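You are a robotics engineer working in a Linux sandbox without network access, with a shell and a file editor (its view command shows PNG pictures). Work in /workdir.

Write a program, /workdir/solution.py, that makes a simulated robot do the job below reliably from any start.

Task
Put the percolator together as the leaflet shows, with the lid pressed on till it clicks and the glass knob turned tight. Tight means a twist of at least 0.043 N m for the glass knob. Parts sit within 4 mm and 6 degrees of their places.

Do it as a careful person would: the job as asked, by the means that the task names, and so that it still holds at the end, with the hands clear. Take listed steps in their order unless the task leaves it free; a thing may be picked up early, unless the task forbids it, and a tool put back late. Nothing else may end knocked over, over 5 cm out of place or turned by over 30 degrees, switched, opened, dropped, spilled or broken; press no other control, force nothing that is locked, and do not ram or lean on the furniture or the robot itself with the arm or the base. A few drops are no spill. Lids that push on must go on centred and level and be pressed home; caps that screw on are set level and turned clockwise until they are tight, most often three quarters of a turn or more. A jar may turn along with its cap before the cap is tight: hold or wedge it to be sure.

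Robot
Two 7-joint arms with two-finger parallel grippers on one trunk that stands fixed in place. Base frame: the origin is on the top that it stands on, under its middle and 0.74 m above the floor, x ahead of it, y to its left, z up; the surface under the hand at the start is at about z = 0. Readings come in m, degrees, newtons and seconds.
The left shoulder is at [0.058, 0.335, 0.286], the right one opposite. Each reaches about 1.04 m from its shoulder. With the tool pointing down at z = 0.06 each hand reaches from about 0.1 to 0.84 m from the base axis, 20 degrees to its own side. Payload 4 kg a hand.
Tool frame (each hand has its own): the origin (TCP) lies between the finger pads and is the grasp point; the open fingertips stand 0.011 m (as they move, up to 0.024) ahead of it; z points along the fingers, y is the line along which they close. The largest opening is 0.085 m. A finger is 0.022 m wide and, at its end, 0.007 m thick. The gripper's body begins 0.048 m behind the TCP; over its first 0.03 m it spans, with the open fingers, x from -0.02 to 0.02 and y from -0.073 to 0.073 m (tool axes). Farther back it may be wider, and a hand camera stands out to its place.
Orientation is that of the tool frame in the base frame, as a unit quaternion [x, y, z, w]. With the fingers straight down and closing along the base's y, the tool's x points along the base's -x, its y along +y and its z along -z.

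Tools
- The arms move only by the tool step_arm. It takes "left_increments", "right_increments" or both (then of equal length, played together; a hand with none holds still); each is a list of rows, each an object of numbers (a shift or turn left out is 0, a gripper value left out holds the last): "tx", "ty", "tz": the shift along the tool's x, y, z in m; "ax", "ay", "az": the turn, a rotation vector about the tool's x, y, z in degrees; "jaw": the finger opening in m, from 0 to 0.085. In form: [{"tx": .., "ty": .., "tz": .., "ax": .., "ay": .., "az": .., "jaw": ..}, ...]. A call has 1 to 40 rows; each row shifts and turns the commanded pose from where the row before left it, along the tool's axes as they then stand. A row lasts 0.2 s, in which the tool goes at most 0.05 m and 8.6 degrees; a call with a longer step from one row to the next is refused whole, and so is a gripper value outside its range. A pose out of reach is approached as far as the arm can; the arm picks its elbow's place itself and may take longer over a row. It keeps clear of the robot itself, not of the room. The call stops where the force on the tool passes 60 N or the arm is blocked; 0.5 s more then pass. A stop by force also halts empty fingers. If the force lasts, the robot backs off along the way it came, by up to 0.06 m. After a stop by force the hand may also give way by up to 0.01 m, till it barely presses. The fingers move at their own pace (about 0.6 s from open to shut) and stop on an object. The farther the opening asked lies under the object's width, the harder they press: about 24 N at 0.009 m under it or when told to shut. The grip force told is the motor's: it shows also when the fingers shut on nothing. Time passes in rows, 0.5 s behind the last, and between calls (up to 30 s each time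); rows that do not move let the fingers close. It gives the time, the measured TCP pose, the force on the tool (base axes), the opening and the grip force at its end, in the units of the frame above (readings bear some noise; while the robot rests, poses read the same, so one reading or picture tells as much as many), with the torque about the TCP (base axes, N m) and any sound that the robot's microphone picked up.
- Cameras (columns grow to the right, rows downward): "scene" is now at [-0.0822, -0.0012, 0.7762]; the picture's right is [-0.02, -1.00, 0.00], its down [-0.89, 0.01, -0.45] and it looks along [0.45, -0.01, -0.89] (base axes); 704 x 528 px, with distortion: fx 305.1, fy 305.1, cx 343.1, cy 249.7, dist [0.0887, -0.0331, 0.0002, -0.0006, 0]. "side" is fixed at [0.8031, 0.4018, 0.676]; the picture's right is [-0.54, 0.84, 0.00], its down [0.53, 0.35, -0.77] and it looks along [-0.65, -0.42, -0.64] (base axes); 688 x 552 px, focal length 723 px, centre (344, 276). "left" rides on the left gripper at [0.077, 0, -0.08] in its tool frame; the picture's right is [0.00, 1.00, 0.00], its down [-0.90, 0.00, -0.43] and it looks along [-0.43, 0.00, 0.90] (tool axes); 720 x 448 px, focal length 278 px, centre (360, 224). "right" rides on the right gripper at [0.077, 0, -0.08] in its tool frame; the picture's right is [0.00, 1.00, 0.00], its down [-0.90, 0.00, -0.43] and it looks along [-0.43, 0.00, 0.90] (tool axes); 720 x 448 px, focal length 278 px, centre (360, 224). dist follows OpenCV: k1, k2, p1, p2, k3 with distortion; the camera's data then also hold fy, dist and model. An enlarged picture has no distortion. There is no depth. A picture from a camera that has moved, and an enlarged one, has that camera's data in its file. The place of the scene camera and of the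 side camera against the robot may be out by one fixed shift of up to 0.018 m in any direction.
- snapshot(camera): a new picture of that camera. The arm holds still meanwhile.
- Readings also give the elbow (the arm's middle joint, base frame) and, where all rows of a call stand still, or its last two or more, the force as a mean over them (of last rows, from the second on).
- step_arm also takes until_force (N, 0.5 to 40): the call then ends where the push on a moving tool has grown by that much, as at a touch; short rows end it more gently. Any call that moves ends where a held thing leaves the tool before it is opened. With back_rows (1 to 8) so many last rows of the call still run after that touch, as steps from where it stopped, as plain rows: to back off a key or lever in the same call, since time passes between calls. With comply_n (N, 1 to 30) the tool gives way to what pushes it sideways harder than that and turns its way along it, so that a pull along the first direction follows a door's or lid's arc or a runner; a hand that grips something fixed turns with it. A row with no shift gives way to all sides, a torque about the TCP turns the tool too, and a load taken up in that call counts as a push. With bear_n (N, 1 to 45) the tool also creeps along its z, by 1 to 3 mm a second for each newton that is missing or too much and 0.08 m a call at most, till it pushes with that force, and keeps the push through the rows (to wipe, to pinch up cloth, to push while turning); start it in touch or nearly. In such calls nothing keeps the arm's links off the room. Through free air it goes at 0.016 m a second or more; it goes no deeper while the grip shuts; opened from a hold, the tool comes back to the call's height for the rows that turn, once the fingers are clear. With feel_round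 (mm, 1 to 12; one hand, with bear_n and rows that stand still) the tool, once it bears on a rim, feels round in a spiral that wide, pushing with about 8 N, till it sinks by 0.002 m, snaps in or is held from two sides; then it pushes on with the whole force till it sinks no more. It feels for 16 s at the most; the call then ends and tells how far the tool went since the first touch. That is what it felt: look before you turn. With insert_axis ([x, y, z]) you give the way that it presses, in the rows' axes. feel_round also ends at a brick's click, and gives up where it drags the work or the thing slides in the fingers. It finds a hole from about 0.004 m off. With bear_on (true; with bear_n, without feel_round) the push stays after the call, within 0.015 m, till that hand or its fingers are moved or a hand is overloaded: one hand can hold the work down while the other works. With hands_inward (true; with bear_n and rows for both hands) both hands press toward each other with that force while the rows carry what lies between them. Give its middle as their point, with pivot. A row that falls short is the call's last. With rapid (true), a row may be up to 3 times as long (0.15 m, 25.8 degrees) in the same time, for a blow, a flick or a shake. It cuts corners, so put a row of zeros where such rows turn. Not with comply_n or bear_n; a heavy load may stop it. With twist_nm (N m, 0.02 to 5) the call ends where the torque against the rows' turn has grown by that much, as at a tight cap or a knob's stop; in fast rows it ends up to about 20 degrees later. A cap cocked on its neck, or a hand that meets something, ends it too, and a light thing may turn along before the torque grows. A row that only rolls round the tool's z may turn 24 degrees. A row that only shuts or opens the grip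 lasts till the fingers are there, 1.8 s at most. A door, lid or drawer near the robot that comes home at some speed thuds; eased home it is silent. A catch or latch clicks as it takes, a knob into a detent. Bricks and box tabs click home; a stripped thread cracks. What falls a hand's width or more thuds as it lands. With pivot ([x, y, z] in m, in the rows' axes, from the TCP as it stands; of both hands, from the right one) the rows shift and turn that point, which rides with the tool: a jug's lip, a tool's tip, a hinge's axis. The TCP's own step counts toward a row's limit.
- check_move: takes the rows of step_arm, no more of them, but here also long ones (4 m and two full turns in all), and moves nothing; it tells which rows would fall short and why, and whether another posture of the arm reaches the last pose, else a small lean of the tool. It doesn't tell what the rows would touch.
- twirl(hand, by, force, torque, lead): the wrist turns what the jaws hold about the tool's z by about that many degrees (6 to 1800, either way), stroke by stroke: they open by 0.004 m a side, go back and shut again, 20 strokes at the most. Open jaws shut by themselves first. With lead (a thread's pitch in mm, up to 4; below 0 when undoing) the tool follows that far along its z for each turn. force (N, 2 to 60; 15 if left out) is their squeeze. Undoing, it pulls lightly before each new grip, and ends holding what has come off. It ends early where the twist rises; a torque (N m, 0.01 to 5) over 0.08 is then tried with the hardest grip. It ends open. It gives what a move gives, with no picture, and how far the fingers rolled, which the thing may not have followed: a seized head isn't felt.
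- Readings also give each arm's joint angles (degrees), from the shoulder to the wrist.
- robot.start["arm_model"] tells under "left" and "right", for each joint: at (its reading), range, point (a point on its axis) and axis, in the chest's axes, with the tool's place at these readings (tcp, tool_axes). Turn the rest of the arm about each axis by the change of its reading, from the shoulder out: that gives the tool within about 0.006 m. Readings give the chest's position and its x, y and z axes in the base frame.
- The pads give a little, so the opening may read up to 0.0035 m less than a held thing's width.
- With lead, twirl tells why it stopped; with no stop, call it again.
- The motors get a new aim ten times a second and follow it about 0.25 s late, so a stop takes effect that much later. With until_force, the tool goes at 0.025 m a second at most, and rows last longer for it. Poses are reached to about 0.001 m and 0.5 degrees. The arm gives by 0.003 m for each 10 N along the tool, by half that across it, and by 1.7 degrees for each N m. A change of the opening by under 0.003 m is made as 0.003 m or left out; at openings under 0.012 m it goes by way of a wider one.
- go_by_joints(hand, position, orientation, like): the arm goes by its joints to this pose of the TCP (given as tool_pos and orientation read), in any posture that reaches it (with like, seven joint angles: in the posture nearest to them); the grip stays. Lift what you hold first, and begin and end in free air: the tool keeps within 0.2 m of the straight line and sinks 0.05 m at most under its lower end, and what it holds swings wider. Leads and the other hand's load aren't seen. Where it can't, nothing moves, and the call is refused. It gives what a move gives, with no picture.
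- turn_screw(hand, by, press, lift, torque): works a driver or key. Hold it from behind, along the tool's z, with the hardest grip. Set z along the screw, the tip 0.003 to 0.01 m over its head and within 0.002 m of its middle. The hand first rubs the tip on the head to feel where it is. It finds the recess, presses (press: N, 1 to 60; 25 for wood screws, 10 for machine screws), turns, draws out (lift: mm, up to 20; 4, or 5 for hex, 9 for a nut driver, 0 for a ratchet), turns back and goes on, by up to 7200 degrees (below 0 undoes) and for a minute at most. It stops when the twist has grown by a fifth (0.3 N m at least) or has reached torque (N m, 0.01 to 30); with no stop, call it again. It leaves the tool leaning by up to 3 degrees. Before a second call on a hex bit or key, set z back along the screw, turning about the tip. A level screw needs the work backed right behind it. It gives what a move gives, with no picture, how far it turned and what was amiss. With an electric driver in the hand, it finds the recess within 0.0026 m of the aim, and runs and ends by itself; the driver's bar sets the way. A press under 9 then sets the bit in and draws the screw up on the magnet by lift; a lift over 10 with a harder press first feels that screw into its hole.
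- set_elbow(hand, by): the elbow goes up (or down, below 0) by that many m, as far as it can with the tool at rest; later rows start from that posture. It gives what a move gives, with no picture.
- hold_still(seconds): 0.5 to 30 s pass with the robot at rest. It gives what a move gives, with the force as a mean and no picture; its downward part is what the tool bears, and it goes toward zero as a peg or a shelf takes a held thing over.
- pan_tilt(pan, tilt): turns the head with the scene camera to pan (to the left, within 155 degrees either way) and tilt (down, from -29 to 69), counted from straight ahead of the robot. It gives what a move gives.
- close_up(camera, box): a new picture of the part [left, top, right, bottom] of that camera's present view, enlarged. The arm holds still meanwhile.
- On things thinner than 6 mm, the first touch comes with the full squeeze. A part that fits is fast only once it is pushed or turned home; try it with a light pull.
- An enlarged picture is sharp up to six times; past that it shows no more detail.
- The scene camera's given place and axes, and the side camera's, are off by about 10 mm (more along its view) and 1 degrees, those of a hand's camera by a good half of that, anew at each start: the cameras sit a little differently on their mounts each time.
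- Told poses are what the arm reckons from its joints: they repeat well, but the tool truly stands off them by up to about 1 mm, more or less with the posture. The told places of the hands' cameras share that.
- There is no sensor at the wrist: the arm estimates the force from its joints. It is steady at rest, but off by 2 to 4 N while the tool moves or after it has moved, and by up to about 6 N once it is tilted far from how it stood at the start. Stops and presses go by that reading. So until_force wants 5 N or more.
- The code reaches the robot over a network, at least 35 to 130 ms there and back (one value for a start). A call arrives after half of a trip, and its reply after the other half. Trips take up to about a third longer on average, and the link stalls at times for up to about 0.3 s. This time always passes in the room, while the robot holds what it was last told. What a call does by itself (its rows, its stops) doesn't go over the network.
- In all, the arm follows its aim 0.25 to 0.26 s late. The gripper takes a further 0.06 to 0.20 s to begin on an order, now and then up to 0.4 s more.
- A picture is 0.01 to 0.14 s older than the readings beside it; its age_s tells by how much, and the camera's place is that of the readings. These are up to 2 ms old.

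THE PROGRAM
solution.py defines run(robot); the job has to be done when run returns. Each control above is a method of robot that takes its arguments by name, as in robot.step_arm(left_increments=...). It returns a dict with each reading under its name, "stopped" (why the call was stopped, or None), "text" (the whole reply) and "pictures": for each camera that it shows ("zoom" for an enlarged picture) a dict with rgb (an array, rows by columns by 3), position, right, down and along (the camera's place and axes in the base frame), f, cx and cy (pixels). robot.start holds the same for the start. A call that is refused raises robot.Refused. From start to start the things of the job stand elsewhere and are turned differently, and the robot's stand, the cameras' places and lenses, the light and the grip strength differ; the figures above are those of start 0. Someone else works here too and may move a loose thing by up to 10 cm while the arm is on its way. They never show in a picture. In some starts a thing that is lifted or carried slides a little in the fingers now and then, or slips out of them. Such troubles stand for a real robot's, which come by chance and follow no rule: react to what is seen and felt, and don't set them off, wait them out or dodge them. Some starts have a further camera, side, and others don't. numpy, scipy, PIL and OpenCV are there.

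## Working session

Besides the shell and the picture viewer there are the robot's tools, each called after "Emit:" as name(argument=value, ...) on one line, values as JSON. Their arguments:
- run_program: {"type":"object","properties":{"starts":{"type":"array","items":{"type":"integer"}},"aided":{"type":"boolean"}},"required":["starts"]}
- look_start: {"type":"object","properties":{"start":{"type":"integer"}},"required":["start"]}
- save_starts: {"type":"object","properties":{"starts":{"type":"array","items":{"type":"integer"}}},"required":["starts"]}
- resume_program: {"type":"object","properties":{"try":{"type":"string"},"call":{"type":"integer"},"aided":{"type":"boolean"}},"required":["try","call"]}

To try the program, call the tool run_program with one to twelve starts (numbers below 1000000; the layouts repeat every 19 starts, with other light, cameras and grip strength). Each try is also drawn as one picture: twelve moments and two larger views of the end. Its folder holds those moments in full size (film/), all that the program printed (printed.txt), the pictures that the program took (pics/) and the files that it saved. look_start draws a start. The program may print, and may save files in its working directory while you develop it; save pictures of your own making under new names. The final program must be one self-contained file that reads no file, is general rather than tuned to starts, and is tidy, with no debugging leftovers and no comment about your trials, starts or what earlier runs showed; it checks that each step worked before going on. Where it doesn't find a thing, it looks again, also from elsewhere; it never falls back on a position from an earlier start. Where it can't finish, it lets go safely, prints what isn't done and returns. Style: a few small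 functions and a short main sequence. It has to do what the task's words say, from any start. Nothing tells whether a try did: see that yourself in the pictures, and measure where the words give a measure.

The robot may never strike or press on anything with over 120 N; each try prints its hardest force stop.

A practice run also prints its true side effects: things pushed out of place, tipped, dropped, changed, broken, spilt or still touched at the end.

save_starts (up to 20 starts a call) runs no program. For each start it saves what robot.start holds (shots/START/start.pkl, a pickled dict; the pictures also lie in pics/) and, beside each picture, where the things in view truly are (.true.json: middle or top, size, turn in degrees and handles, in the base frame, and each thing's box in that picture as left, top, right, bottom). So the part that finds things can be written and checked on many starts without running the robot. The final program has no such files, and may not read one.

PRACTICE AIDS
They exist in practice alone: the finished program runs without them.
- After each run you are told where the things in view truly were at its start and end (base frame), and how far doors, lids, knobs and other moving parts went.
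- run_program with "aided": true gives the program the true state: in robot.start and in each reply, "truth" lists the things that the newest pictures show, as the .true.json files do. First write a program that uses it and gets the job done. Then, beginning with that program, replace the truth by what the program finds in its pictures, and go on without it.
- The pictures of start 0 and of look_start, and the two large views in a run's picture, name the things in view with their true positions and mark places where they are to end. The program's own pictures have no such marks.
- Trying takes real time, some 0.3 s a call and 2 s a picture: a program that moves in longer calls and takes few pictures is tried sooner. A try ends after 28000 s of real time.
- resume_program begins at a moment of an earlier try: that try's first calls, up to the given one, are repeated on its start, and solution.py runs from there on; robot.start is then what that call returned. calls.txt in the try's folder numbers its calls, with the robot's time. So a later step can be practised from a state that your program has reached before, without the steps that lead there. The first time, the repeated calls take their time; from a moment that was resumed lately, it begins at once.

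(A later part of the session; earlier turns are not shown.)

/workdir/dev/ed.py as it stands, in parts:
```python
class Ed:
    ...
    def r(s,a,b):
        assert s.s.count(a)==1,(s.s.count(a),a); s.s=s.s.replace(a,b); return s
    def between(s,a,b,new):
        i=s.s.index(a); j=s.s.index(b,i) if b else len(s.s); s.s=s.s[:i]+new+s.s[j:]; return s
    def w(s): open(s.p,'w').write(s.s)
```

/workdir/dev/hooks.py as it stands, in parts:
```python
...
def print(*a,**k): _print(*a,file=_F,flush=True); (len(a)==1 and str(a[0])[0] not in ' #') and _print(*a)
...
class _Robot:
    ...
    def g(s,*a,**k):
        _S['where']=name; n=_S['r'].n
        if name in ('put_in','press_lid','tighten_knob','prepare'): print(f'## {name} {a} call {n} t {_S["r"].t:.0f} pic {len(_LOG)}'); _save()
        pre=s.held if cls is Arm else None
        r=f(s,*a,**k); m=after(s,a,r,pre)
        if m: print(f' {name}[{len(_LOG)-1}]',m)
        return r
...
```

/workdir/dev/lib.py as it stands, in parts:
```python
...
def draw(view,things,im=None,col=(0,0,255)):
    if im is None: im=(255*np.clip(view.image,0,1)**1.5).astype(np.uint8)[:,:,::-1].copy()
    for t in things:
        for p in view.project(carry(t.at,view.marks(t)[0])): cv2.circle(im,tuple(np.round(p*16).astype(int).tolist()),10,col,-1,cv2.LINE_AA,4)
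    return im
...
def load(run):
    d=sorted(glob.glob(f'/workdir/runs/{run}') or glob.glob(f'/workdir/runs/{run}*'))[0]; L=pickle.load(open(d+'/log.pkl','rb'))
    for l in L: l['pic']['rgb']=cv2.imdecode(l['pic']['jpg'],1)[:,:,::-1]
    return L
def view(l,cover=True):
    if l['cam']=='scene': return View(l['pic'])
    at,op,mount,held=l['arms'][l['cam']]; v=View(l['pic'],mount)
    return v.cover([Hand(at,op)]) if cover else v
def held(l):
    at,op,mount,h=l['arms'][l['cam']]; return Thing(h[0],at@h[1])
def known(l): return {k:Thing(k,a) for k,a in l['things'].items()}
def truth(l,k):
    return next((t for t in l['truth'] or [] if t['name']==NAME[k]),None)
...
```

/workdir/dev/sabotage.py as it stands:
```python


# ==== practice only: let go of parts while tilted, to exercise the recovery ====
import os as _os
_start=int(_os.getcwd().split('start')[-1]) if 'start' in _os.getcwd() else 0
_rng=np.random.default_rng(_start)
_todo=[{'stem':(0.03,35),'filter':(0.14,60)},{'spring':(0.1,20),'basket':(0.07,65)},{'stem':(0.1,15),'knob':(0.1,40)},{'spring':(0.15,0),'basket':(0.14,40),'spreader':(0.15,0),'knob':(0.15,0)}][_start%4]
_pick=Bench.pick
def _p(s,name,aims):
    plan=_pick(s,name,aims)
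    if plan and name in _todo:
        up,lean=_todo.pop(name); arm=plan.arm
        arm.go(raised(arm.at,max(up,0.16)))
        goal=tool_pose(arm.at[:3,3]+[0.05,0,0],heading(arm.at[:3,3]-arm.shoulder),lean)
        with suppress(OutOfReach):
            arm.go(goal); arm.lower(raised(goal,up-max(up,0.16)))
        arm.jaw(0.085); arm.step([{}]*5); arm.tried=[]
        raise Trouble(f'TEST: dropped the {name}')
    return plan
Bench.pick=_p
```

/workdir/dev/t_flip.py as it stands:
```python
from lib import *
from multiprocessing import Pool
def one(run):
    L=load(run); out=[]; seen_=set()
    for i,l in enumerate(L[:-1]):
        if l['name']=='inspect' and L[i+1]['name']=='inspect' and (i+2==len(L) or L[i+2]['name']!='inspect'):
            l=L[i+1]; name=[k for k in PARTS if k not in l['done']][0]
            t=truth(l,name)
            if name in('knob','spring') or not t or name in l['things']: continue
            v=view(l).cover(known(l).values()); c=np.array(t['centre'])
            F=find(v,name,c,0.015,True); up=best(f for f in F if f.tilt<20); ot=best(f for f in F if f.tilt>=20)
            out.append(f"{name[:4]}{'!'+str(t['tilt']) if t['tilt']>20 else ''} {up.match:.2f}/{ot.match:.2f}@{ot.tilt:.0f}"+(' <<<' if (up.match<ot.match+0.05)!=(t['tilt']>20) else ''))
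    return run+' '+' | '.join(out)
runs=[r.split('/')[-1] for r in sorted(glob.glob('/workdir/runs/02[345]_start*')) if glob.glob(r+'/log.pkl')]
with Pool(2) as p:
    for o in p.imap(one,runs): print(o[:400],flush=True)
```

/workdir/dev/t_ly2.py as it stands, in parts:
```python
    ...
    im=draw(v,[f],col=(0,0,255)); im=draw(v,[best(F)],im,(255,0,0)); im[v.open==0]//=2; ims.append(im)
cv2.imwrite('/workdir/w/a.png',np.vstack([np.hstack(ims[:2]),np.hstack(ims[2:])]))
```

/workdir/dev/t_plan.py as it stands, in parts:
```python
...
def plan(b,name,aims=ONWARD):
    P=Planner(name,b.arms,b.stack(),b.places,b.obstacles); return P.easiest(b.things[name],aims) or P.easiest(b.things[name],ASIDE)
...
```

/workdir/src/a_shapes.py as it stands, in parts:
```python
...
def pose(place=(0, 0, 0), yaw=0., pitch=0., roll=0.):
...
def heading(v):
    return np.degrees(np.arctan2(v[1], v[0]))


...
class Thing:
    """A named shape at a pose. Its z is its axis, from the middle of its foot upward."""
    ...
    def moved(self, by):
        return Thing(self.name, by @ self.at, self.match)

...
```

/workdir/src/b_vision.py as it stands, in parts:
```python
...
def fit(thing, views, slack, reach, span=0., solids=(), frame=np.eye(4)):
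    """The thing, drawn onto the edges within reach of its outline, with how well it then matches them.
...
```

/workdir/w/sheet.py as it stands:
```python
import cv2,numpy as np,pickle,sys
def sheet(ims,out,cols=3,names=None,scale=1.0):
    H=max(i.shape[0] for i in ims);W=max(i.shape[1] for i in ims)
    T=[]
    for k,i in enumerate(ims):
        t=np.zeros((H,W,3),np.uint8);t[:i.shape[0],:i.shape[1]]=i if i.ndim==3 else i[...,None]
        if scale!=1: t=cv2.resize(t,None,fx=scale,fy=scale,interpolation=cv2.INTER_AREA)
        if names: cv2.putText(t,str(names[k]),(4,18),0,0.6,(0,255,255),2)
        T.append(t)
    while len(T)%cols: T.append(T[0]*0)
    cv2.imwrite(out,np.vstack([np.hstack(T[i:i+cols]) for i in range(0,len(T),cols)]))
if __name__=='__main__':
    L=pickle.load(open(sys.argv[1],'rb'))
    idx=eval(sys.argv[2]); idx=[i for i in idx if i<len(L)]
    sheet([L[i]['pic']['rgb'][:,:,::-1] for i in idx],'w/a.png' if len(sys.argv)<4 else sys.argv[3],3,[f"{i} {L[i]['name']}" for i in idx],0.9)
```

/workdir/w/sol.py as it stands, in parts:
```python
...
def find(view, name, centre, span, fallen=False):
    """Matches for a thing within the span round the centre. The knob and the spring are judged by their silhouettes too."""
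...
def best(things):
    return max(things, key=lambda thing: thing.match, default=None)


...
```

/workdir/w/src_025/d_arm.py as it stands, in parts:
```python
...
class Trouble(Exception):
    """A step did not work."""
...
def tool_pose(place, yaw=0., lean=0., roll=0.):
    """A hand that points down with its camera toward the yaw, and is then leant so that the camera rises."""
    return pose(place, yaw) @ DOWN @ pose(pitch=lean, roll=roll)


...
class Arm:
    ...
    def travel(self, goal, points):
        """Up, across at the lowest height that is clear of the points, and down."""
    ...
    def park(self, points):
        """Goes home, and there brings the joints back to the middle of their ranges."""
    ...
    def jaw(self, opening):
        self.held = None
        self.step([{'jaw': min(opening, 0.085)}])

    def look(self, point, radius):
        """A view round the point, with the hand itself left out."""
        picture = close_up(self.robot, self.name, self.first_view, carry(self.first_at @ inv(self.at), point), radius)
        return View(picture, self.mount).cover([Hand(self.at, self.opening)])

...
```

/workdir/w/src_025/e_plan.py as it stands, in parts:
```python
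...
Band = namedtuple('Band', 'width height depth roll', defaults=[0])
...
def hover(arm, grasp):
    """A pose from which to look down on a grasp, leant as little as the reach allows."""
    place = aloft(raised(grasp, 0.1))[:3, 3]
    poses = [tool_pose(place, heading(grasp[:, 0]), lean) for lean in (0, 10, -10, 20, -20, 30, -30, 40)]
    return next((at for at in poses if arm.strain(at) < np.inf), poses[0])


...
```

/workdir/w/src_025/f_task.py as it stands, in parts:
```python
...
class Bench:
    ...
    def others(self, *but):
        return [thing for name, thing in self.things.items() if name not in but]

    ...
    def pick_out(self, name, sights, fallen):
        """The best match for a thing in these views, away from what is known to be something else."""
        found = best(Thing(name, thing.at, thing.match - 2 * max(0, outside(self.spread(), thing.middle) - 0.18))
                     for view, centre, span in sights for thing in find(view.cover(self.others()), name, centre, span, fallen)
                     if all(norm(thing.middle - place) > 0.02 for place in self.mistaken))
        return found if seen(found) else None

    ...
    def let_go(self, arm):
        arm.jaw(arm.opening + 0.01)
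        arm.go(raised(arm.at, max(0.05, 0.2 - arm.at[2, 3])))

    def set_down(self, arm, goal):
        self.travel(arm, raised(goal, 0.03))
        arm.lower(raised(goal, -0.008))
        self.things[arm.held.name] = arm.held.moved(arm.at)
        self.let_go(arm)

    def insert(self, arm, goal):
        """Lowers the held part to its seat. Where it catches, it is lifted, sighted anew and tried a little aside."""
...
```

```bash
cd /workdir/dev && export OMP_NUM_THREADS=1 OPENBLAS_NUM_THREADS=1 && sed -i "s/^            out.append(f\"{name\[:4\]}/            if not up or not ot: out.append(f'{name} NONE {up} {ot}'); continue\n&/" t_flip.py && time python3 t_flip.py | tail -n +9
```

```text
023_start6 stem 0.74/0.15@97 | bask 0.81/0.67@180 | bask 0.80/0.65@180 | filt 0.90/0.73@179 | spreader NONE None None | spre 0.76/0.53@158 | lid 0.63/0.31@179
024_start41 stem 0.76/0.22@100 | bask 0.78/0.57@179 | filt 0.86/0.72@179 | spre 0.81/0.60@175 | lid 0.71/0.46@155
024_start42 stem 0.74/0.30@100 | bask 0.81/0.64@89 | filt 0.87/0.72@179 | spre 0.72/0.56@178 | lid 0.73/0.44@156
024_start43 stem 0.77/0.22@99 | bask 0.79/0.54@180 | filt 0.86/0.70@179 | spre 0.74/0.58@178 | lid 0.71/0.42@154
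024_start45 stem 0.78/0.26@100 | bask 0.80/0.60@179 | filt 0.88/0.69@151 | spre 0.83/0.55@176 | lid 0.66/0.41@151
024_start50 stem 0.75/0.19@100 | bask 0.79/0.58@180 | filt 0.84/0.78@160 | spre 0.78/0.60@177 | lid 0.52/0.45@151
024_start51 stem 0.78/0.24@99 | bask 0.84/0.57@180 | filt 0.88/0.70@179 | spre 0.77/0.63@178 | lid 0.70/0.46@150
024_start55 stem 0.74/0.17@97 | bask 0.79/0.63@89 | filt 0.86/0.67@176 | spre 0.79/0.63@179 | lid 0.53/0.47@152
025_start59 stem 0.77/0.22@100 | bask 0.81/0.62@180
025_start60 stem 0.78/0.22@101 | stem 0.80/0.20@99 | bask 0.82/0.64@180 | filt 0.86/0.71@179 | filt 0.87/0.75@180 | spre 0.86/0.58@167 | lid 0.72/0.45@157
025_start61 stem 0.75/0.22@99 | bask 0.80/0.66@180 | bask!90 0.28/0.58@90 | basket NONE None None | basket NONE None None | bask!90 0.23/0.75@90 | basket NONE None None | bask!90 0.30/0.62@90 | bask!90 0.24/0.29@179 | basket NONE None None | bask!90 0.26/0.25@179 | basket NONE None None | basket NONE None None
025_start62 stem 0.79/0.19@99 | stem NONE None None | stem!99 0.17/0.66@98 | stem!99 0.16/0.64@97 | stem!99 0.06/0.49@99 | stem!99 0.13/0.64@98 | stem!99 0.17/0.68@98 | stem NONE None <sol.Thing object at 0x7f698f954710> | stem!99 0.20/0.64@97 | stem!99 0.09/0.48@99 | stem NONE None None | stem NONE None <sol.Thing object at 0x7f698f9384d0>
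025_start64 stem 0.78/0.27@100 | stem 0.74/0.20@100 | bask 0.83/0.61@179 | filt 0.86/0.65@177 | filt 0.87/0.64@177 | spre 0.69/0.55@177 | lid 0.62/0.44@149
025_start65 stem 0.79/0.21@98 | bask 0.83/0.62@180 | basket NONE None None | basket NONE None None | basket NONE None None | basket NONE None None | basket NONE None None | basket NONE None None | basket NONE None None | basket NONE None None | basket NONE None None | basket NONE None None | basket NONE None None
025_start66 stem 0.75/0.21@99 | stem!99 0.07/0.50@98 | stem NONE None None | stem NONE None None | stem NONE None None | stem!99 0.17/0.59@99 | stem NONE None None | stem NONE None None | stem NONE None None | stem!99 0.15/0.59@99
025_start71 stem 0.77/0.27@100 | bask 0.82/0.62@179 | bask!178 0.46/0.55@179 | bask!90 0.14/0.82@90 | bask 0.85/0.63@179 | bask 0.84/0.62@179 | filt 0.84/0.69@176 | spre 0.80/0.67@177 | spre 0.82/0.75@179 | lid 0.69/0.42@155
real	1m10.458s
user	2m10.104s
sys	0m2.279s
```

```bash
cd /workdir && export OMP_NUM_THREADS=1 OPENBLAS_NUM_THREADS=1 && cat > /tmp/e4.py <<'E'
import sys; sys.path.insert(0,'/workdir/dev')
from ed import Ed
(Ed('src/d_arm.py')
 .r("        self.mount, self.held, self.clicked = np.eye(4), None, False\n","        self.mount, self.clicked = np.eye(4), False\n        self.held = None  # the part in the fingers, in the tool's frame\n        self.lost = None  # a part that has slipped out of them, where it did so\n")
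 .r("""                name, self.held, self.tried = self.held.name, None, []
                raise Trouble(f'the {name} left the fingers')""","""                self.lost, self.held, self.tried = self.held.moved(self.at), None, []
                raise Trouble(f'the {self.lost.name} left the fingers')""").w())
(Ed('src/e_plan.py')
 .r("Band(0.0088, 0.065, 0.012)],","Band(0.0088, 0.065, 0.012), Band(0.0088, 0.028, 0.012)],").w())
(Ed('src/f_task.py')
 .r("        self.places = []  #","        self.fallen = set()  # the parts that have gone astray, and so may lie in any way\n        self.places = []  #")
 .r("""        for name in names:
            found = self.pick_out(name, sights, fallen=name == wanted and self.plan is not None)
""","""        if self.plan:
            self.fallen.add(wanted)
        for name in names:
            found = self.pick_out(name, sights, name in self.fallen)
""")
 .r("""        view = arm.look(part.middle, 0.16)
""","""        view, fallen = arm.look(part.middle, 0.16), part.tilt > 30 or name in self.fallen
""")
 .r("part.middle, 0.12, part.tilt > 30), 0.04, 3)","part.middle, 0.12, fallen), 0.04, 3)")
 .r("guess.middle, 0.015, part.tilt > 30))","guess.middle, 0.015, fallen))")
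 .r("""            self.travel(arm, hover(arm, plan.grasp if plan else tool_pose(place, heading(place - arm.shoulder))))
""","""            with suppress(OutOfReach):
                self.travel(arm, hover(arm, plan.grasp if plan else tool_pose(place, heading(place - arm.shoulder))))
""")
 .between('        """Sets down whatever is held where','        self.park()\n\n\ndef attempt','''        """Sets down whatever is held where it was taken from, notes where to look for what fell, and parks the arms."""
        for arm in self.arms:
            lost, arm.lost = arm.lost, None
            if lost and norm((lost.middle - self.things['pot'].foot)[:2]) > 0.07:
                self.things[lost.name] = Thing(lost.name, pose(lost.middle * [1, 1, 0]))
                self.fallen.add(lost.name)
            if arm.held:
                self.set_down(arm, self.plan.grasp)
            elif arm.at[2, 3] < 0.2:
                self.let_go(arm)
''').w())
Ed('dev/sabotage.py').r("        arm.jaw(0.085);","        arm.lost=arm.held.moved(arm.at); arm.jaw(0.085);").w()
E
python3 /tmp/e4.py && cd dev && time python3 t_mc.py "range(40)" fallen stem | cut -c1-150
```

```text
0 L0 stem [0.32 0.26] t99 h15 |l 15,-29 ste b0->t0 [0.5  0.35] |l 3,0 d-0 5s
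1 L1 stem [0.44 0.25] t99 h-166 |r 14,59 ste b2->t0 [ 0.55 -0.3 ] |r -2,-0 d0 5s
2 L2 stem [0.42 0.48] t99 h-67 |l 113,59 ste b2->t0 [0.4  0.35] |l 5,-0 d-0 3s
3 L3 stem [0.39 0.29] t99 h-72 |l -72,-29 ste b1->t0 [ 0.25 -0.25] |l -71,0 d0 5s
4 L4 stem [0.45 0.29] t99 h-9 |l -9,-39 ste b1->t0 [0.5 0.3] |l -7,0 d0 2s
5 L5 stem [0.4  0.19] t99 h-174 |l 6,-21 ste b1->t99 [ 0.24 -0.06] |r 120,-29 ste b1->t0 [ 0.2 -0. ] |l -73,-0 d0 19s
6 L6 stem [0.15 0.05] t99 h133 |r 133,-9 ste b2->t99 [ 0.49 -0.24] |r 30,-29 ste b1->t0 [ 0.55 -0.2 ] |r 14,-0 d0 20s
7 L7 stem [0.38 0.37] t99 h-46 |l -46,-29 ste b0->t0 [0.2  0.05] |l -67,-0 d0 3s
8 L8 stem [0.36 0.32] t99 h115 |l 115,-39 ste b0->t0 [0.4 0.3] |l -7,-0 d0 4s
9 L9 stem [0.42 0.22] t99 h-143 |l 37,59 ste b2->t0 [0.2  0.05] |l -56,-0 d0 7s
10 L10 stem [0.45 0.33] t99 h-62 |l -62,-29 ste b1->t0 [ 0.4  -0.25] |r 11,-0 d0 2s
11 L11 stem [0.46 0.24] t99 h-143 |l 37,69 ste b2->t0 [ 0.2 -0. ] |r 62,-0 d0 5s
12 L12 stem [0.37 0.37] t99 h68 |l 68,-39 ste b0->t0 [0.2  0.05] |l -67,0 d-0 4s
13 L13 stem [0.38 0.06] t99 h-68 |l -68,21 ste b1->t99 [0.35 0.37] |l 90,59 ste b2->t0 [0.35 0.3 ] |l -8,-0 d0 18s
14 L14 stem [0.22 0.01] t99 h23 |l -157,59 d0 0s
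15 L15 stem [0.4  0.35] t99 h53 |l 53,-39 ste b0->t0 [ 0.5 -0.3] |r 3,0 d0 2s
16 L16 stem [0.42 0.17] t99 h16 |l 16,-39 ste b0->t0 [0.5 0.2] |l -24,0 d0 3s
17 L17 stem [0.38 0.31] t99 h-159 |l 21,-11 ste b1->t99 [0.16 0.04] |r 60,-39 ste b2->t0 [ 0.2 -0. ] |l -73,-0 d-0 33s
18 L18 stem [0.3  0.47] t99 h101 |l 101,-39 ste b0->t0 [0.5  0.35] |l 4,0 d-0 2s
19 L0 stem [0.28 0.35] t99 h99 |l 99,-39 ste b0->t0 [0.5  0.35] |l 3,-0 d-0 2s
20 L1 stem [0.34 0.31] t99 h44 |l 44,-39 ste b0->t0 [0.45 0.35] |l 6,0 d-0 3s
21 L2 stem [0.44 0.33] t99 h-104 |l -104,-39 ste b1->t0 [0.4  0.35] |l -5,0 d0 4s
22 L3 stem [0.39 0.19] t99 h19 |l 19,-39 ste b0->t0 [0.45 0.25] |l -18,-0 d0 3s
23 L4 stem [0.44 0.37] t99 h-53 |l -53,-39 ste b1->t0 [0.5 0.3] |l 3,-0 d-0 2s
24 L5 stem [0.4  0.24] t99 h-93 |l -93,-9 ste b2->t99 [0.16 0.06] |r 120,69 ste b2->t0 [ 0.2 -0. ] |l -67,0 d0 70s
25 L6 stem [0.24 0.11] t99 h78 |r 78,1 ste b2->t99 [ 0.49 -0.24] |r 30,-29 ste b1->t0 [ 0.55 -0.2 ] |r 8,-0 d0 23s
26 L7 stem [0.41 0.37] t99 h123 |l 123,-39 ste b0->t0 [0.2  0.05] |l -69,-0 d0 4s
27 L8 stem [0.37 0.32] t99 h-76 |l -76,-39 ste b1->t0 [0.4 0.3] |l -4,-0 d-0 7s
28 L9 stem [0.43 0.19] t99 h-84 |l -84,-39 ste b2->t0 [ 0.45 -0.3 ] |r 5,-0 d0 7s
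29 L10 stem [0.46 0.37] t99 h-173 |l 7,9 ste b0->t99 [ 0.44 -0.31] |r 120,-29 ste b0->t0 [ 0.4  -0.25] |r 11,-0 d0 16s
30 L11 stem [0.42 0.25] t99 h33 |l 33,-39 ste b0->t0 [ 0.2 -0. ] |r 64,-0 d0 4s
31 L12 stem [0.41 0.25] t99 h-118 |l -118,-29 ste b1->t0 [ 0.2  -0.25] |r 38,-10 d0 4s
32 L13 stem [0.36 0.2 ] t99 h136 |r 136,-29 ste b1->t0 [0.35 0.3 ] |l 0,0 d-0 3s
33 L14 stem [0.22 0.07] t99 h-33 |l -33,-19 ste b2->t99 [0.2  0.12] |l -90,-29 ste b1->t0 [0.2  0.05] |r 73,0 d0 28s
34 L15 stem [0.41 0.33] t99 h87 |l 87,-39 ste b0->t0 [ 0.5 -0.3] |r 3,0 d-0 3s
35 L16 stem [0.31 0.3 ] t99 h-23 |l -23,-39 ste b0->t0 [0.5 0.2] |l -12,0 d-0 3s
36 L17 stem [0.38 0.42] t99 h-38 |l -38,-29 ste b0->t0 [ 0.2 -0. ] |l -74,0 d-0 6s
37 L18 stem [0.35 0.36] t99 h162 |l -18,-1 ste b2->t99 [0.56 0.39] |l -150,-29 ste b0->t0 [0.5  0.35] |l -2,-0 d0 5s
38 L0 stem [0.3  0.31] t99 h-101 |l 79,59 ste b2->t0 [0.5  0.35] |l 3,-0 d-0 4s
39 L1 stem [0.32 0.31] t99 h-75 |l -75,-39 ste b2->t0 [0.45 0.35] |l 3,-0 d-0 3s
real	3m1.475s
user	5m57.045s
sys	0m1.886s
```

```bash
cd /workdir && cat > /tmp/e5.py <<'E'
import sys; sys.path.insert(0,'/workdir/dev')
from ed import Ed
(Ed('src/f_task.py')
 .r("        self.things = {thing.name: thing for thing in self.others(*names)}\n","        known, self.things = self.things, {thing.name: thing for thing in self.others(*names)}\n")
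 .r("""            self.mistaken = []
            raise Trouble(f'the {wanted} is nowhere""","""            self.things, self.mistaken = known, []
            raise Trouble(f'the {wanted} is nowhere""").w())
E
python3 /tmp/e5.py && dev/build.sh dev/sabotage.py
```

```text
1489 solution.py
```

Emit:
run_program(starts=[62,66,59,70,74,78,63,69], aided=true)

```text
start 62: the program ran to its end; ended at 1057 s after 535 calls; force stops 0; side effects: none; picture: runs/026_start62/film.png
truly, at the start (base frame, m): percolator pot middle [0.349, 0.035, 0.065], turned -97.0 degrees; pump stem middle [0.366, 0.277, 0.079], turned 76.0 degrees; basket spring middle [0.33, 0.205, 0.017], turned -44.0 degrees; coffee basket middle [0.261, 0.22, 0.033], turned -92.0 degrees; filter disc middle [0.265, 0.342, 0.016], turned -92.0 degrees; spreader plate middle [0.283, -0.142, 0.015], turned 50.0 degrees; percolator lid middle [0.305, -0.361, 0.021], turned 132.0 degrees; glass knob middle [0.424, -0.183, 0.024], turned -169.0 degrees; percolator leaflet middle [0.622, -0.005, 0.133], turned -90.0 degrees; percolator lid board middle [0.31, -0.225, 0.004], turned -90.0 degrees; percolator parts board middle [0.318, 0.279, 0.01], turned -92.0 degrees
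truly, at the end (base frame, m): percolator pot middle [0.347, 0.038, 0.065], turned -114.0 degrees; pump stem middle [0.354, 0.054, 0.075], turned -113.0 degrees; basket spring middle [0.354, 0.054, 0.057], turned -148.0 degrees; coffee basket middle [0.354, 0.054, 0.091], turned -114.0 degrees; filter disc middle [0.354, 0.054, 0.078], turned 166.0 degrees; spreader plate middle [0.354, 0.054, 0.123], turned 63.0 degrees; percolator lid middle [0.354, 0.054, 0.135], turned -177.0 degrees; glass knob middle [0.354, 0.054, 0.157], turned 174.0 degrees; percolator parts board middle [0.318, 0.279, 0.01], turned -92.0 degrees; percolator lid board middle [0.31, -0.225, 0.004], turned -90.0 degrees
TEST: dropped the stem
the stem is not where it was seen
the fingers missed the stem
the stem is not where it was seen
TEST: dropped the knob
The percolator is together.

start 66: the program ran to its end; ended at 1594 s after 655 calls; force stops 0; side effects: none; picture: runs/026_start66/film.png
truly, at the start (base frame, m): percolator pot middle [0.343, -0.025, 0.065], turned 81.0 degrees; pump stem middle [0.374, 0.269, 0.079], turned 127.0 degrees; basket spring middle [0.305, 0.125, 0.017], turned -16.0 degrees; coffee basket middle [0.224, 0.17, 0.033], turned -135.0 degrees; filter disc middle [0.223, 0.302, 0.016], turned 148.0 degrees; spreader plate middle [0.31, -0.21, 0.015], turned -9.0 degrees; percolator lid middle [0.143, -0.166, 0.019], turned 147.0 degrees; glass knob middle [0.176, -0.314, 0.024], turned 114.0 degrees; percolator leaflet middle [0.559, -0.012, 0.133], turned -92.0 degrees; percolator parts board middle [0.263, 0.251, 0.01], turned -93.0 degrees
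truly, at the end (base frame, m): percolator pot middle [0.349, -0.024, 0.065], turned 64.0 degrees; pump stem middle [0.341, -0.039, 0.075], turned 125.0 degrees; basket spring middle [0.341, -0.039, 0.057], turned -107.0 degrees; coffee basket middle [0.342, -0.039, 0.091], turned -158.0 degrees; filter disc middle [0.342, -0.039, 0.078], turned 154.0 degrees; spreader plate middle [0.342, -0.039, 0.123], turned -2.0 degrees; percolator lid middle [0.342, -0.04, 0.135], turned 151.0 degrees; glass knob middle [0.342, -0.04, 0.157], turned -3.0 degrees; percolator lid board middle [0.257, -0.281, 0.004], turned -92.0 degrees; water bottle middle [0.1, 0.71, 0.167], turned 90.0 degrees; percolator parts board middle [0.263, 0.251, 0.01], turned -93.0 degrees
TEST: dropped the stem
no hand can take the stem as it lies
the stem is not where it was seen
no hand can take the stem as it lies
the stem is nowhere to be seen
TEST: dropped the knob
The percolator is together.

start 59: the program ran to its end; ended at 861 s after 381 calls; force stops 0; side effects: pc basket on the floor; picture: runs/026_start59/film.png
truly, at the start (base frame, m): percolator pot middle [0.257, 0.104, 0.065], turned 174.0 degrees; pump stem middle [0.42, 0.413, 0.079], turned -7.0 degrees; basket spring middle [0.42, 0.243, 0.017], turned 94.0 degrees; coffee basket middle [0.255, 0.285, 0.033], turned -90.0 degrees; filter disc middle [0.275, 0.414, 0.016], turned -25.0 degrees; spreader plate middle [0.367, -0.061, 0.015], turned -100.0 degrees; percolator lid middle [0.389, -0.222, 0.022], turned 69.0 degrees; glass knob middle [0.258, -0.223, 0.024], turned 171.0 degrees; percolator leaflet middle [0.608, 0.035, 0.133], turned -88.0 degrees; percolator lid board middle [0.306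, -0.148, 0.004], turned -103.0 degrees; percolator parts board middle [0.31, 0.345, 0.01], turned -90.0 degrees
truly, at the end (base frame, m): percolator pot middle [0.257, 0.104, 0.065], turned 174.0 degrees; pump stem middle [0.274, 0.102, 0.075], turned -72.0 degrees; basket spring middle [0.274, 0.102, 0.057], turned 35.0 degrees; coffee basket middle [0.801, 1.051, -0.715], turned -39.0 degrees; filter disc middle [0.275, 0.414, 0.016], turned -25.0 degrees; spreader plate middle [0.367, -0.061, 0.015], turned -100.0 degrees; percolator lid middle [0.389, -0.222, 0.022], turned 69.0 degrees; glass knob middle [0.258, -0.223, 0.024], turned 171.0 degrees; percolator parts board middle [0.31, 0.345, 0.01], turned -90.0 degrees
TEST: dropped the spring
the basket has moved
TEST: dropped the basket
no hand can take the basket as it lies
no hand can take the basket as it lies
no hand can take the basket as it lies
no hand can take the basket as it lies
no hand can take the basket as it lies
no hand can take the basket as it lies
no hand can take the basket as it lies
no hand can take the basket as it lies
no hand can take the basket as it lies
no hand can take the basket as it lies
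Not done: put in the basket, put in the filter, put in the spreader, put in the lid, press the lid home, put in the knob, turn the knob tight

start 70: the program ran to its end; ended at 1868 s after 980 calls; force stops 0; side effects: none; picture: runs/026_start70/film.png
truly, at the start (base frame, m): percolator pot middle [0.31, -0.036, 0.065], turned 17.0 degrees; pump stem middle [0.322, 0.132, 0.079], turned 146.0 degrees; basket spring middle [0.265, 0.235, 0.017], turned 16.0 degrees; coffee basket middle [0.201, 0.134, 0.033], turned 45.0 degrees; filter disc middle [0.203, 0.293, 0.016], turned -89.0 degrees; spreader plate middle [0.229, -0.228, 0.015], turned -23.0 degrees; percolator lid middle [0.376, -0.377, 0.02], turned -20.0 degrees; glass knob middle [0.19, -0.384, 0.024], turned 38.0 degrees; percolator leaflet middle [0.558, 0.023, 0.133], turned -89.0 degrees; percolator parts board middle [0.259, 0.231, 0.01], turned -89.0 degrees; percolator lid board middle [0.26, -0.275, 0.004], turned -90.0 degrees
truly, at the end (base frame, m): percolator pot middle [0.31, -0.036, 0.065], turned 17.0 degrees; pump stem middle [0.293, -0.042, 0.075], turned -104.0 degrees; basket spring middle [0.293, -0.042, 0.057], turned -25.0 degrees; coffee basket middle [0.294, -0.042, 0.091], turned -5.0 degrees; filter disc middle [0.294, -0.041, 0.078], turned -17.0 degrees; spreader plate middle [0.293, -0.041, 0.123], turned -9.0 degrees; percolator lid middle [0.294, -0.04, 0.135], turned 26.0 degrees; glass knob middle [0.117, -0.392, 0.017], turned -118.0 degrees; percolator lid board middle [0.26, -0.275, 0.004], turned -90.0 degrees; percolator parts board middle [0.259, 0.231, 0.01], turned -89.0 degrees
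TEST: dropped the stem
no hand can take the stem as it lies
the stem is not where it was seen
the right arm fell short
TEST: dropped the knob
no hand can take the knob as it lies
the knob is nowhere to be seen
no hand can take the knob as it lies
the knob is nowhere to be seen
no hand can take the knob as it lies
the knob is nowhere to be seen
no hand can take the knob as it lies
the knob is nowhere to be seen
no hand can take the knob as it lies
the knob is nowhere to be seen
no hand can take the knob as it lies
Not done: put in the knob, turn the knob tight

start 74: the program ran to its end; ended at 971 s after 569 calls; force stops 0; side effects: none; picture: runs/026_start74/film.png
truly, at the start (base frame, m): percolator pot middle [0.379, 0.046, 0.065], turned -173.0 degrees; pump stem middle [0.348, 0.356, 0.079], turned -77.0 degrees; basket spring middle [0.379, 0.151, 0.009], turned -57.0 degrees; coffee basket middle [0.297, 0.22, 0.033], turned -70.0 degrees; filter disc middle [0.255, 0.363, 0.016], turned -88.0 degrees; spreader plate middle [0.261, -0.164, 0.015], turned 86.0 degrees; percolator lid middle [0.443, -0.289, 0.021], turned -88.0 degrees; glass knob middle [0.239, -0.319, 0.024], turned 41.0 degrees; percolator parts board middle [0.312, 0.303, 0.01], turned -88.0 degrees; percolator lid board middle [0.308, -0.226, 0.004], turned -87.0 degrees; percolator leaflet middle [0.616, 0.046, 0.133], turned -88.0 degrees
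truly, at the end (base frame, m): percolator pot middle [0.381, 0.051, 0.065], turned 171.0 degrees; pump stem middle [0.398, 0.046, 0.075], turned -71.0 degrees; basket spring middle [0.399, 0.047, 0.057], turned -178.0 degrees; coffee basket middle [0.399, 0.047, 0.091], turned -58.0 degrees; filter disc middle [0.398, 0.046, 0.078], turned -69.0 degrees; spreader plate middle [0.399, 0.046, 0.123], turned 108.0 degrees; percolator lid middle [0.398, 0.048, 0.135], turned -62.0 degrees; glass knob middle [0.398, 0.048, 0.157], turned 88.0 degrees; percolator parts board middle [0.312, 0.303, 0.01], turned -88.0 degrees; percolator lid board middle [0.308, -0.226, 0.004], turned -87.0 degrees
TEST: dropped the stem
the stem is not where it was seen
the lid left the fingers
the lid left the fingers
TEST: dropped the knob
the knob is not where it was seen
the knob left the fingers
The percolator is together.

start 78: the program ran to its end; ended at 1639 s after 860 calls; force stops 0; side effects: none; picture: runs/026_start78/film.png
truly, at the start (base frame, m): percolator pot middle [0.257, 0.104, 0.065], turned 174.0 degrees; pump stem middle [0.42, 0.413, 0.079], turned -7.0 degrees; basket spring middle [0.42, 0.243, 0.017], turned 94.0 degrees; coffee basket middle [0.255, 0.285, 0.033], turned -90.0 degrees; filter disc middle [0.275, 0.414, 0.016], turned -25.0 degrees; spreader plate middle [0.367, -0.061, 0.015], turned -100.0 degrees; percolator lid middle [0.389, -0.222, 0.022], turned 69.0 degrees; glass knob middle [0.258, -0.223, 0.024], turned 171.0 degrees; percolator leaflet middle [0.608, 0.035, 0.133], turned -88.0 degrees; percolator parts board middle [0.31, 0.345, 0.01], turned -90.0 degrees; percolator lid board middle [0.306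, -0.148, 0.004], turned -103.0 degrees
truly, at the end (base frame, m): percolator pot middle [0.257, 0.104, 0.065], turned 174.0 degrees; pump stem middle [0.275, 0.102, 0.075], turned -21.0 degrees; basket spring middle [0.275, 0.103, 0.057], turned 78.0 degrees; coffee basket middle [0.275, 0.102, 0.091], turned -82.0 degrees; filter disc middle [0.275, 0.102, 0.078], turned -53.0 degrees; spreader plate middle [0.276, 0.102, 0.123], turned -74.0 degrees; percolator lid middle [0.275, 0.103, 0.135], turned 108.0 degrees; glass knob middle [0.31, -0.298, 0.016], turned 168.0 degrees; percolator parts board middle [0.31, 0.345, 0.01], turned -90.0 degrees
the views of the pot do not agree
TEST: dropped the stem
the stem is not where it was seen
the filter left the fingers
TEST: dropped the knob
the knob is not where it was seen
the knob is nowhere to be seen
the knob is not where it was seen
the knob is nowhere to be seen
the knob is not where it was seen
the knob is nowhere to be seen
the knob is not where it was seen
the knob is nowhere to be seen
the knob is not where it was seen
the knob is nowhere to be seen
the knob is not where it was seen
Not done: put in the knob, turn the knob tight

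start 63: the program ran to its end; ended at 518 s after 291 calls; force stops 0; side effects: none; picture: runs/026_start63/film.png
truly, at the start (base frame, m): percolator pot middle [0.526, 0.01, 0.065], turned -121.0 degrees; pump stem middle [0.211, 0.066, 0.079], turned -38.0 degrees; basket spring middle [0.361, 0.059, 0.017], turned -42.0 degrees; coffee basket middle [0.309, -0.053, 0.033], turned -13.0 degrees; filter disc middle [0.193, -0.095, 0.016], turned 0.0 degrees; spreader plate middle [0.715, -0.098, 0.015], turned 0.0 degrees; percolator lid middle [0.853, -0.068, 0.022], turned 41.0 degrees; glass knob middle [0.706, 0.161, 0.018], turned 33.0 degrees; percolator leaflet middle [0.504, 0.269, 0.133], turned 1.0 degrees; percolator parts board middle [0.255, -0.04, 0.01], turned 0.0 degrees
truly, at the end (base frame, m): percolator pot middle [0.526, 0.01, 0.065], turned -121.0 degrees; pump stem middle [0.211, 0.066, 0.079], turned -38.0 degrees; basket spring middle [0.361, 0.059, 0.017], turned -42.0 degrees; coffee basket middle [0.309, -0.053, 0.033], turned -13.0 degrees; filter disc middle [0.193, -0.095, 0.016], turned 0.0 degrees; spreader plate middle [0.715, -0.098, 0.015], turned 0.0 degrees; percolator lid middle [0.853, -0.068, 0.022], turned 41.0 degrees; glass knob middle [0.706, 0.161, 0.018], turned 33.0 degrees; percolator leaflet middle [0.504, 0.269, 0.133], turned 1.0 degrees
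the views of the pot do not agree
the views of the pot do not agree
the views of the pot do not agree
the views of the pot do not agree
the views of the pot do not agree
the views of the pot do not agree
the views of the pot do not agree
the views of the pot do not agree
the views of the pot do not agree
the views of the pot do not agree
the views of the pot do not agree
the views of the pot do not agree
Not done: find the pot and its parts, put in the stem, put in the spring, put in the basket, put in the filter, put in the spreader, put in the lid, press the lid home, put in the knob, turn the knob tight

start 69: the program ran to its end; ended at 997 s after 521 calls; force stops 0; side effects: none; picture: runs/026_start69/film.png
truly, at the start (base frame, m): percolator pot middle [0.339, -0.017, 0.065], turned -107.0 degrees; pump stem middle [0.367, 0.277, 0.079], turned -97.0 degrees; basket spring middle [0.305, 0.314, 0.017], turned 2.0 degrees; coffee basket middle [0.264, 0.181, 0.033], turned -100.0 degrees; filter disc middle [0.225, 0.295, 0.016], turned -88.0 degrees; spreader plate middle [0.308, -0.206, 0.015], turned -100.0 degrees; percolator lid middle [0.391, -0.35, 0.021], turned -28.0 degrees; glass knob middle [0.253, -0.4, 0.024], turned 98.0 degrees; percolator leaflet middle [0.545, -0.009, 0.133], turned -93.0 degrees; percolator lid board middle [0.266, -0.281, 0.004], turned -93.0 degrees; percolator parts board middle [0.282, 0.235, 0.01], turned -88.0 degrees
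truly, at the end (base frame, m): percolator pot middle [0.335, -0.012, 0.065], turned -125.0 degrees; pump stem middle [0.346, 0.002, 0.075], turned -163.0 degrees; basket spring middle [0.346, 0.001, 0.057], turned 51.0 degrees; coffee basket middle [0.346, 0.002, 0.091], turned -130.0 degrees; filter disc middle [0.346, 0.002, 0.078], turned -137.0 degrees; spreader plate middle [0.346, 0.002, 0.123], turned -91.0 degrees; percolator lid middle [0.345, 0.002, 0.135], turned 17.0 degrees; glass knob middle [0.345, 0.002, 0.157], turned 147.0 degrees; percolator lid board middle [0.266, -0.281, 0.004], turned -93.0 degrees; water bottle middle [0.1, 0.71, 0.167], turned 90.0 degrees; percolator parts board middle [0.282, 0.235, 0.01], turned -88.0 degrees
TEST: dropped the spring
the fingers missed the spring
the basket left the fingers
The percolator is together.
```

```bash
cd /workdir; head -30 runs/026_start63/dev.txt | cut -c1-200; grep -h "calibrate" runs/02[3456]*/dev.txt | awk '{print $2,$(NF-12),$0}' | grep -o "\(left\|right\) \[.*res [0-9.]*" | sort -t' ' -k9 -n -r | awk '{print}' | head -20; grep -c "do not agree" runs/0[12]*/dev.txt | grep -v ":0"
```

```text
## prepare () call 0 t 0 pic 0
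 survey[7] 
      leaflet m0.96 [502.1, 277.9, 11.3] t0.7
      pot m0.00 [533.6, 33.8, 9.5] t0.0 err[-1.4, 8.8, 9.0] tt0
      fittings m0.84 [533.6, 33.8, 9.5] t0.0
the views of the pot do not agree
## prepare () call 26 t 54 pic 13
 survey[20] 
      leaflet m0.99 [440.8, -333.9, -8.1] t1.6
      fittings m0.84 [533.6, 33.8, 9.6] t0.0
      pot m0.00 [533.6, 33.8, 9.6] t0.0 err[-1.4, 8.8, 9.1] tt0
the views of the pot do not agree
## prepare () call 50 t 96 pic 26
 survey[33] 
      leaflet m0.96 [502.3, 277.9, 11.1] t0.7
      fittings m0.83 [534.3, 33.8, 8.7] t0.0
      pot m0.00 [534.3, 33.8, 8.7] t0.0 err[-0.7, 8.8, 8.2] tt0
the views of the pot do not agree
## prepare () call 74 t 140 pic 39
 survey[46] 
      leaflet m1.00 [728.9, 412.1, 1.9] t2.0
      fittings m0.84 [533.5, 33.8, 9.6] t0.0
      pot m0.00 [533.5, 33.8, 9.6] t0.0 err[-1.5, 8.8, 9.1] tt0
the views of the pot do not agree
## prepare () call 98 t 182 pic 52
 survey[59] 
      leaflet m0.99 [439.5, -334.0, -8.1] t1.6
      fittings m0.84 [534.2, 33.8, 8.9] t0.0
      pot m0.00 [534.2, 33.8, 8.9] t0.0 err[-0.8, 8.8, 8.4] tt0
the views of the pot do not agree
right [4.8, -4.3, -7.8] [-0.46, -0.1, -0.12] res 3.05
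right [5.6, -4.3, -7.7] [-0.45, -0.35, -0.19] res 2.81
right [2.0, 2.6, -4.4] [-0.65, -0.1, -0.23] res 2.49
right [2.2, 1.9, -4.6] [-0.77, -0.16, -0.11] res 2.08
right [2.5, 1.7, -7.5] [0.43, -0.44, -0.57] res 1.93
right [-1.6, -0.4, -0.4] [-0.1, 0.18, -0.45] res 1.9
right [0.6, 0.1, 5.5] [0.1, -0.47, -0.31] res 1.81
right [-4.1, 3.0, 11.0] [0.26, 0.15, 0.22] res 1.61
right [2.5, 1.6, -4.0] [0.47, -0.34, 0.24] res 1.33
left [-2.7, -3.7, -3.1] [0.14, 0.5, 0.45] res 1.29
right [3.7, -6.0, 10.6] [-0.75, 0.32, 0.31] res 1.27
right [-4.9, -3.3, 3.3] [0.03, 0.82, 0.57] res 1.17
left [-2.0, 6.5, 10.0] [-0.2, 0.39, 0.13] res 1.14
right [-3.5, -5.2, 2.1] [0.08, -0.22, 0.59] res 1.09
right [-1.3, 2.2, -3.1] [0.06, -0.64, 0.29] res 1.09
right [-0.2, 0.9, 0.8] [0.17, -0.45, -0.13] res 1.09
right [2.5, -4.9, -7.4] [-0.42, -0.06, 0.0] res 0.94
left [6.5, 2.4, -9.9] [0.09, -0.38, 0.19] res 0.84
left [1.3, 0.6, -5.6] [-0.05, -0.22, -0.33] res 0.73
right [-0.1, 6.2, 6.7] [-0.23, 0.06, 0.62] res 0.67
runs/019_start10/dev.txt:2
runs/023_start6/dev.txt:1
runs/026_start63/dev.txt:12
runs/026_start78/dev.txt:1
```

```bash
cd /workdir/dev && export OMP_NUM_THREADS=1 OPENBLAS_NUM_THREADS=1 && cat > t_cal2.py <<'E'
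from lib import *
L=load(sys.argv[1]); ims=[]
for i in eval(sys.argv[2]):
    l=L[i]; v=view(l); pot=known(l)['pot']; t=truth(l,'pot'); a=np.radians(t['yaw']); c=np.array(t['centre'])-0.0175*np.array([np.cos(a),np.sin(a),0])
    first=L[i-1]['name']!='calibrate' or L[i-1]['cam']!=l['cam']
    F=find(v,'pot',pot.foot,0.13 if first else 0.04); f=best(F); g=fit(f,[v],(5,5,10,1,1,0),0.0015,0.005)
    print(i,l['cam'],l['name'],[round(x.match,2) for x in F],f'{g.match:.2f}',((g.top-[*c[:2],0.129])*1e3).round(1),round(g.tilt,1))
    im=draw(v,[g]); im[v.open==0]//=2; cv2.putText(im,str(i),(5,25),0,.8,(0,0,255),2); ims.append(im)
while len(ims)%2: ims.append(0*ims[0])
cv2.imwrite('/workdir/w/a.png',np.vstack([np.hstack(ims[i:i+2]) for i in range(0,len(ims),2)]))
E
python3 t_cal2.py 026_start63 "range(8,13)"
```

```text
8 left calibrate [np.float64(0.72), np.float64(0.43), np.float64(0.7), np.float64(0.71)] 0.87 [  1.8  -2.  -19.4] 1.3
9 left calibrate [np.float64(0.36), np.float64(0.55), np.float64(0.17)] 0.78 [  0.4   1.8 -18.1] 0.6
10 left calibrate [np.float64(0.41), np.float64(0.35), np.float64(0.31), np.float64(0.41)] 0.65 [  1.9  -0.8 -13.8] 0.2
11 left calibrate [np.float64(0.36), np.float64(0.34), np.float64(0.43), np.float64(0.39)] 0.85 [ -1.6  -3.5 -18.8] 0.4
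12 left calibrate [np.float64(0.45), np.float64(0.39), np.float64(0.43)] 0.61 [  3.2  -4.6 -13.7] 0.8
```

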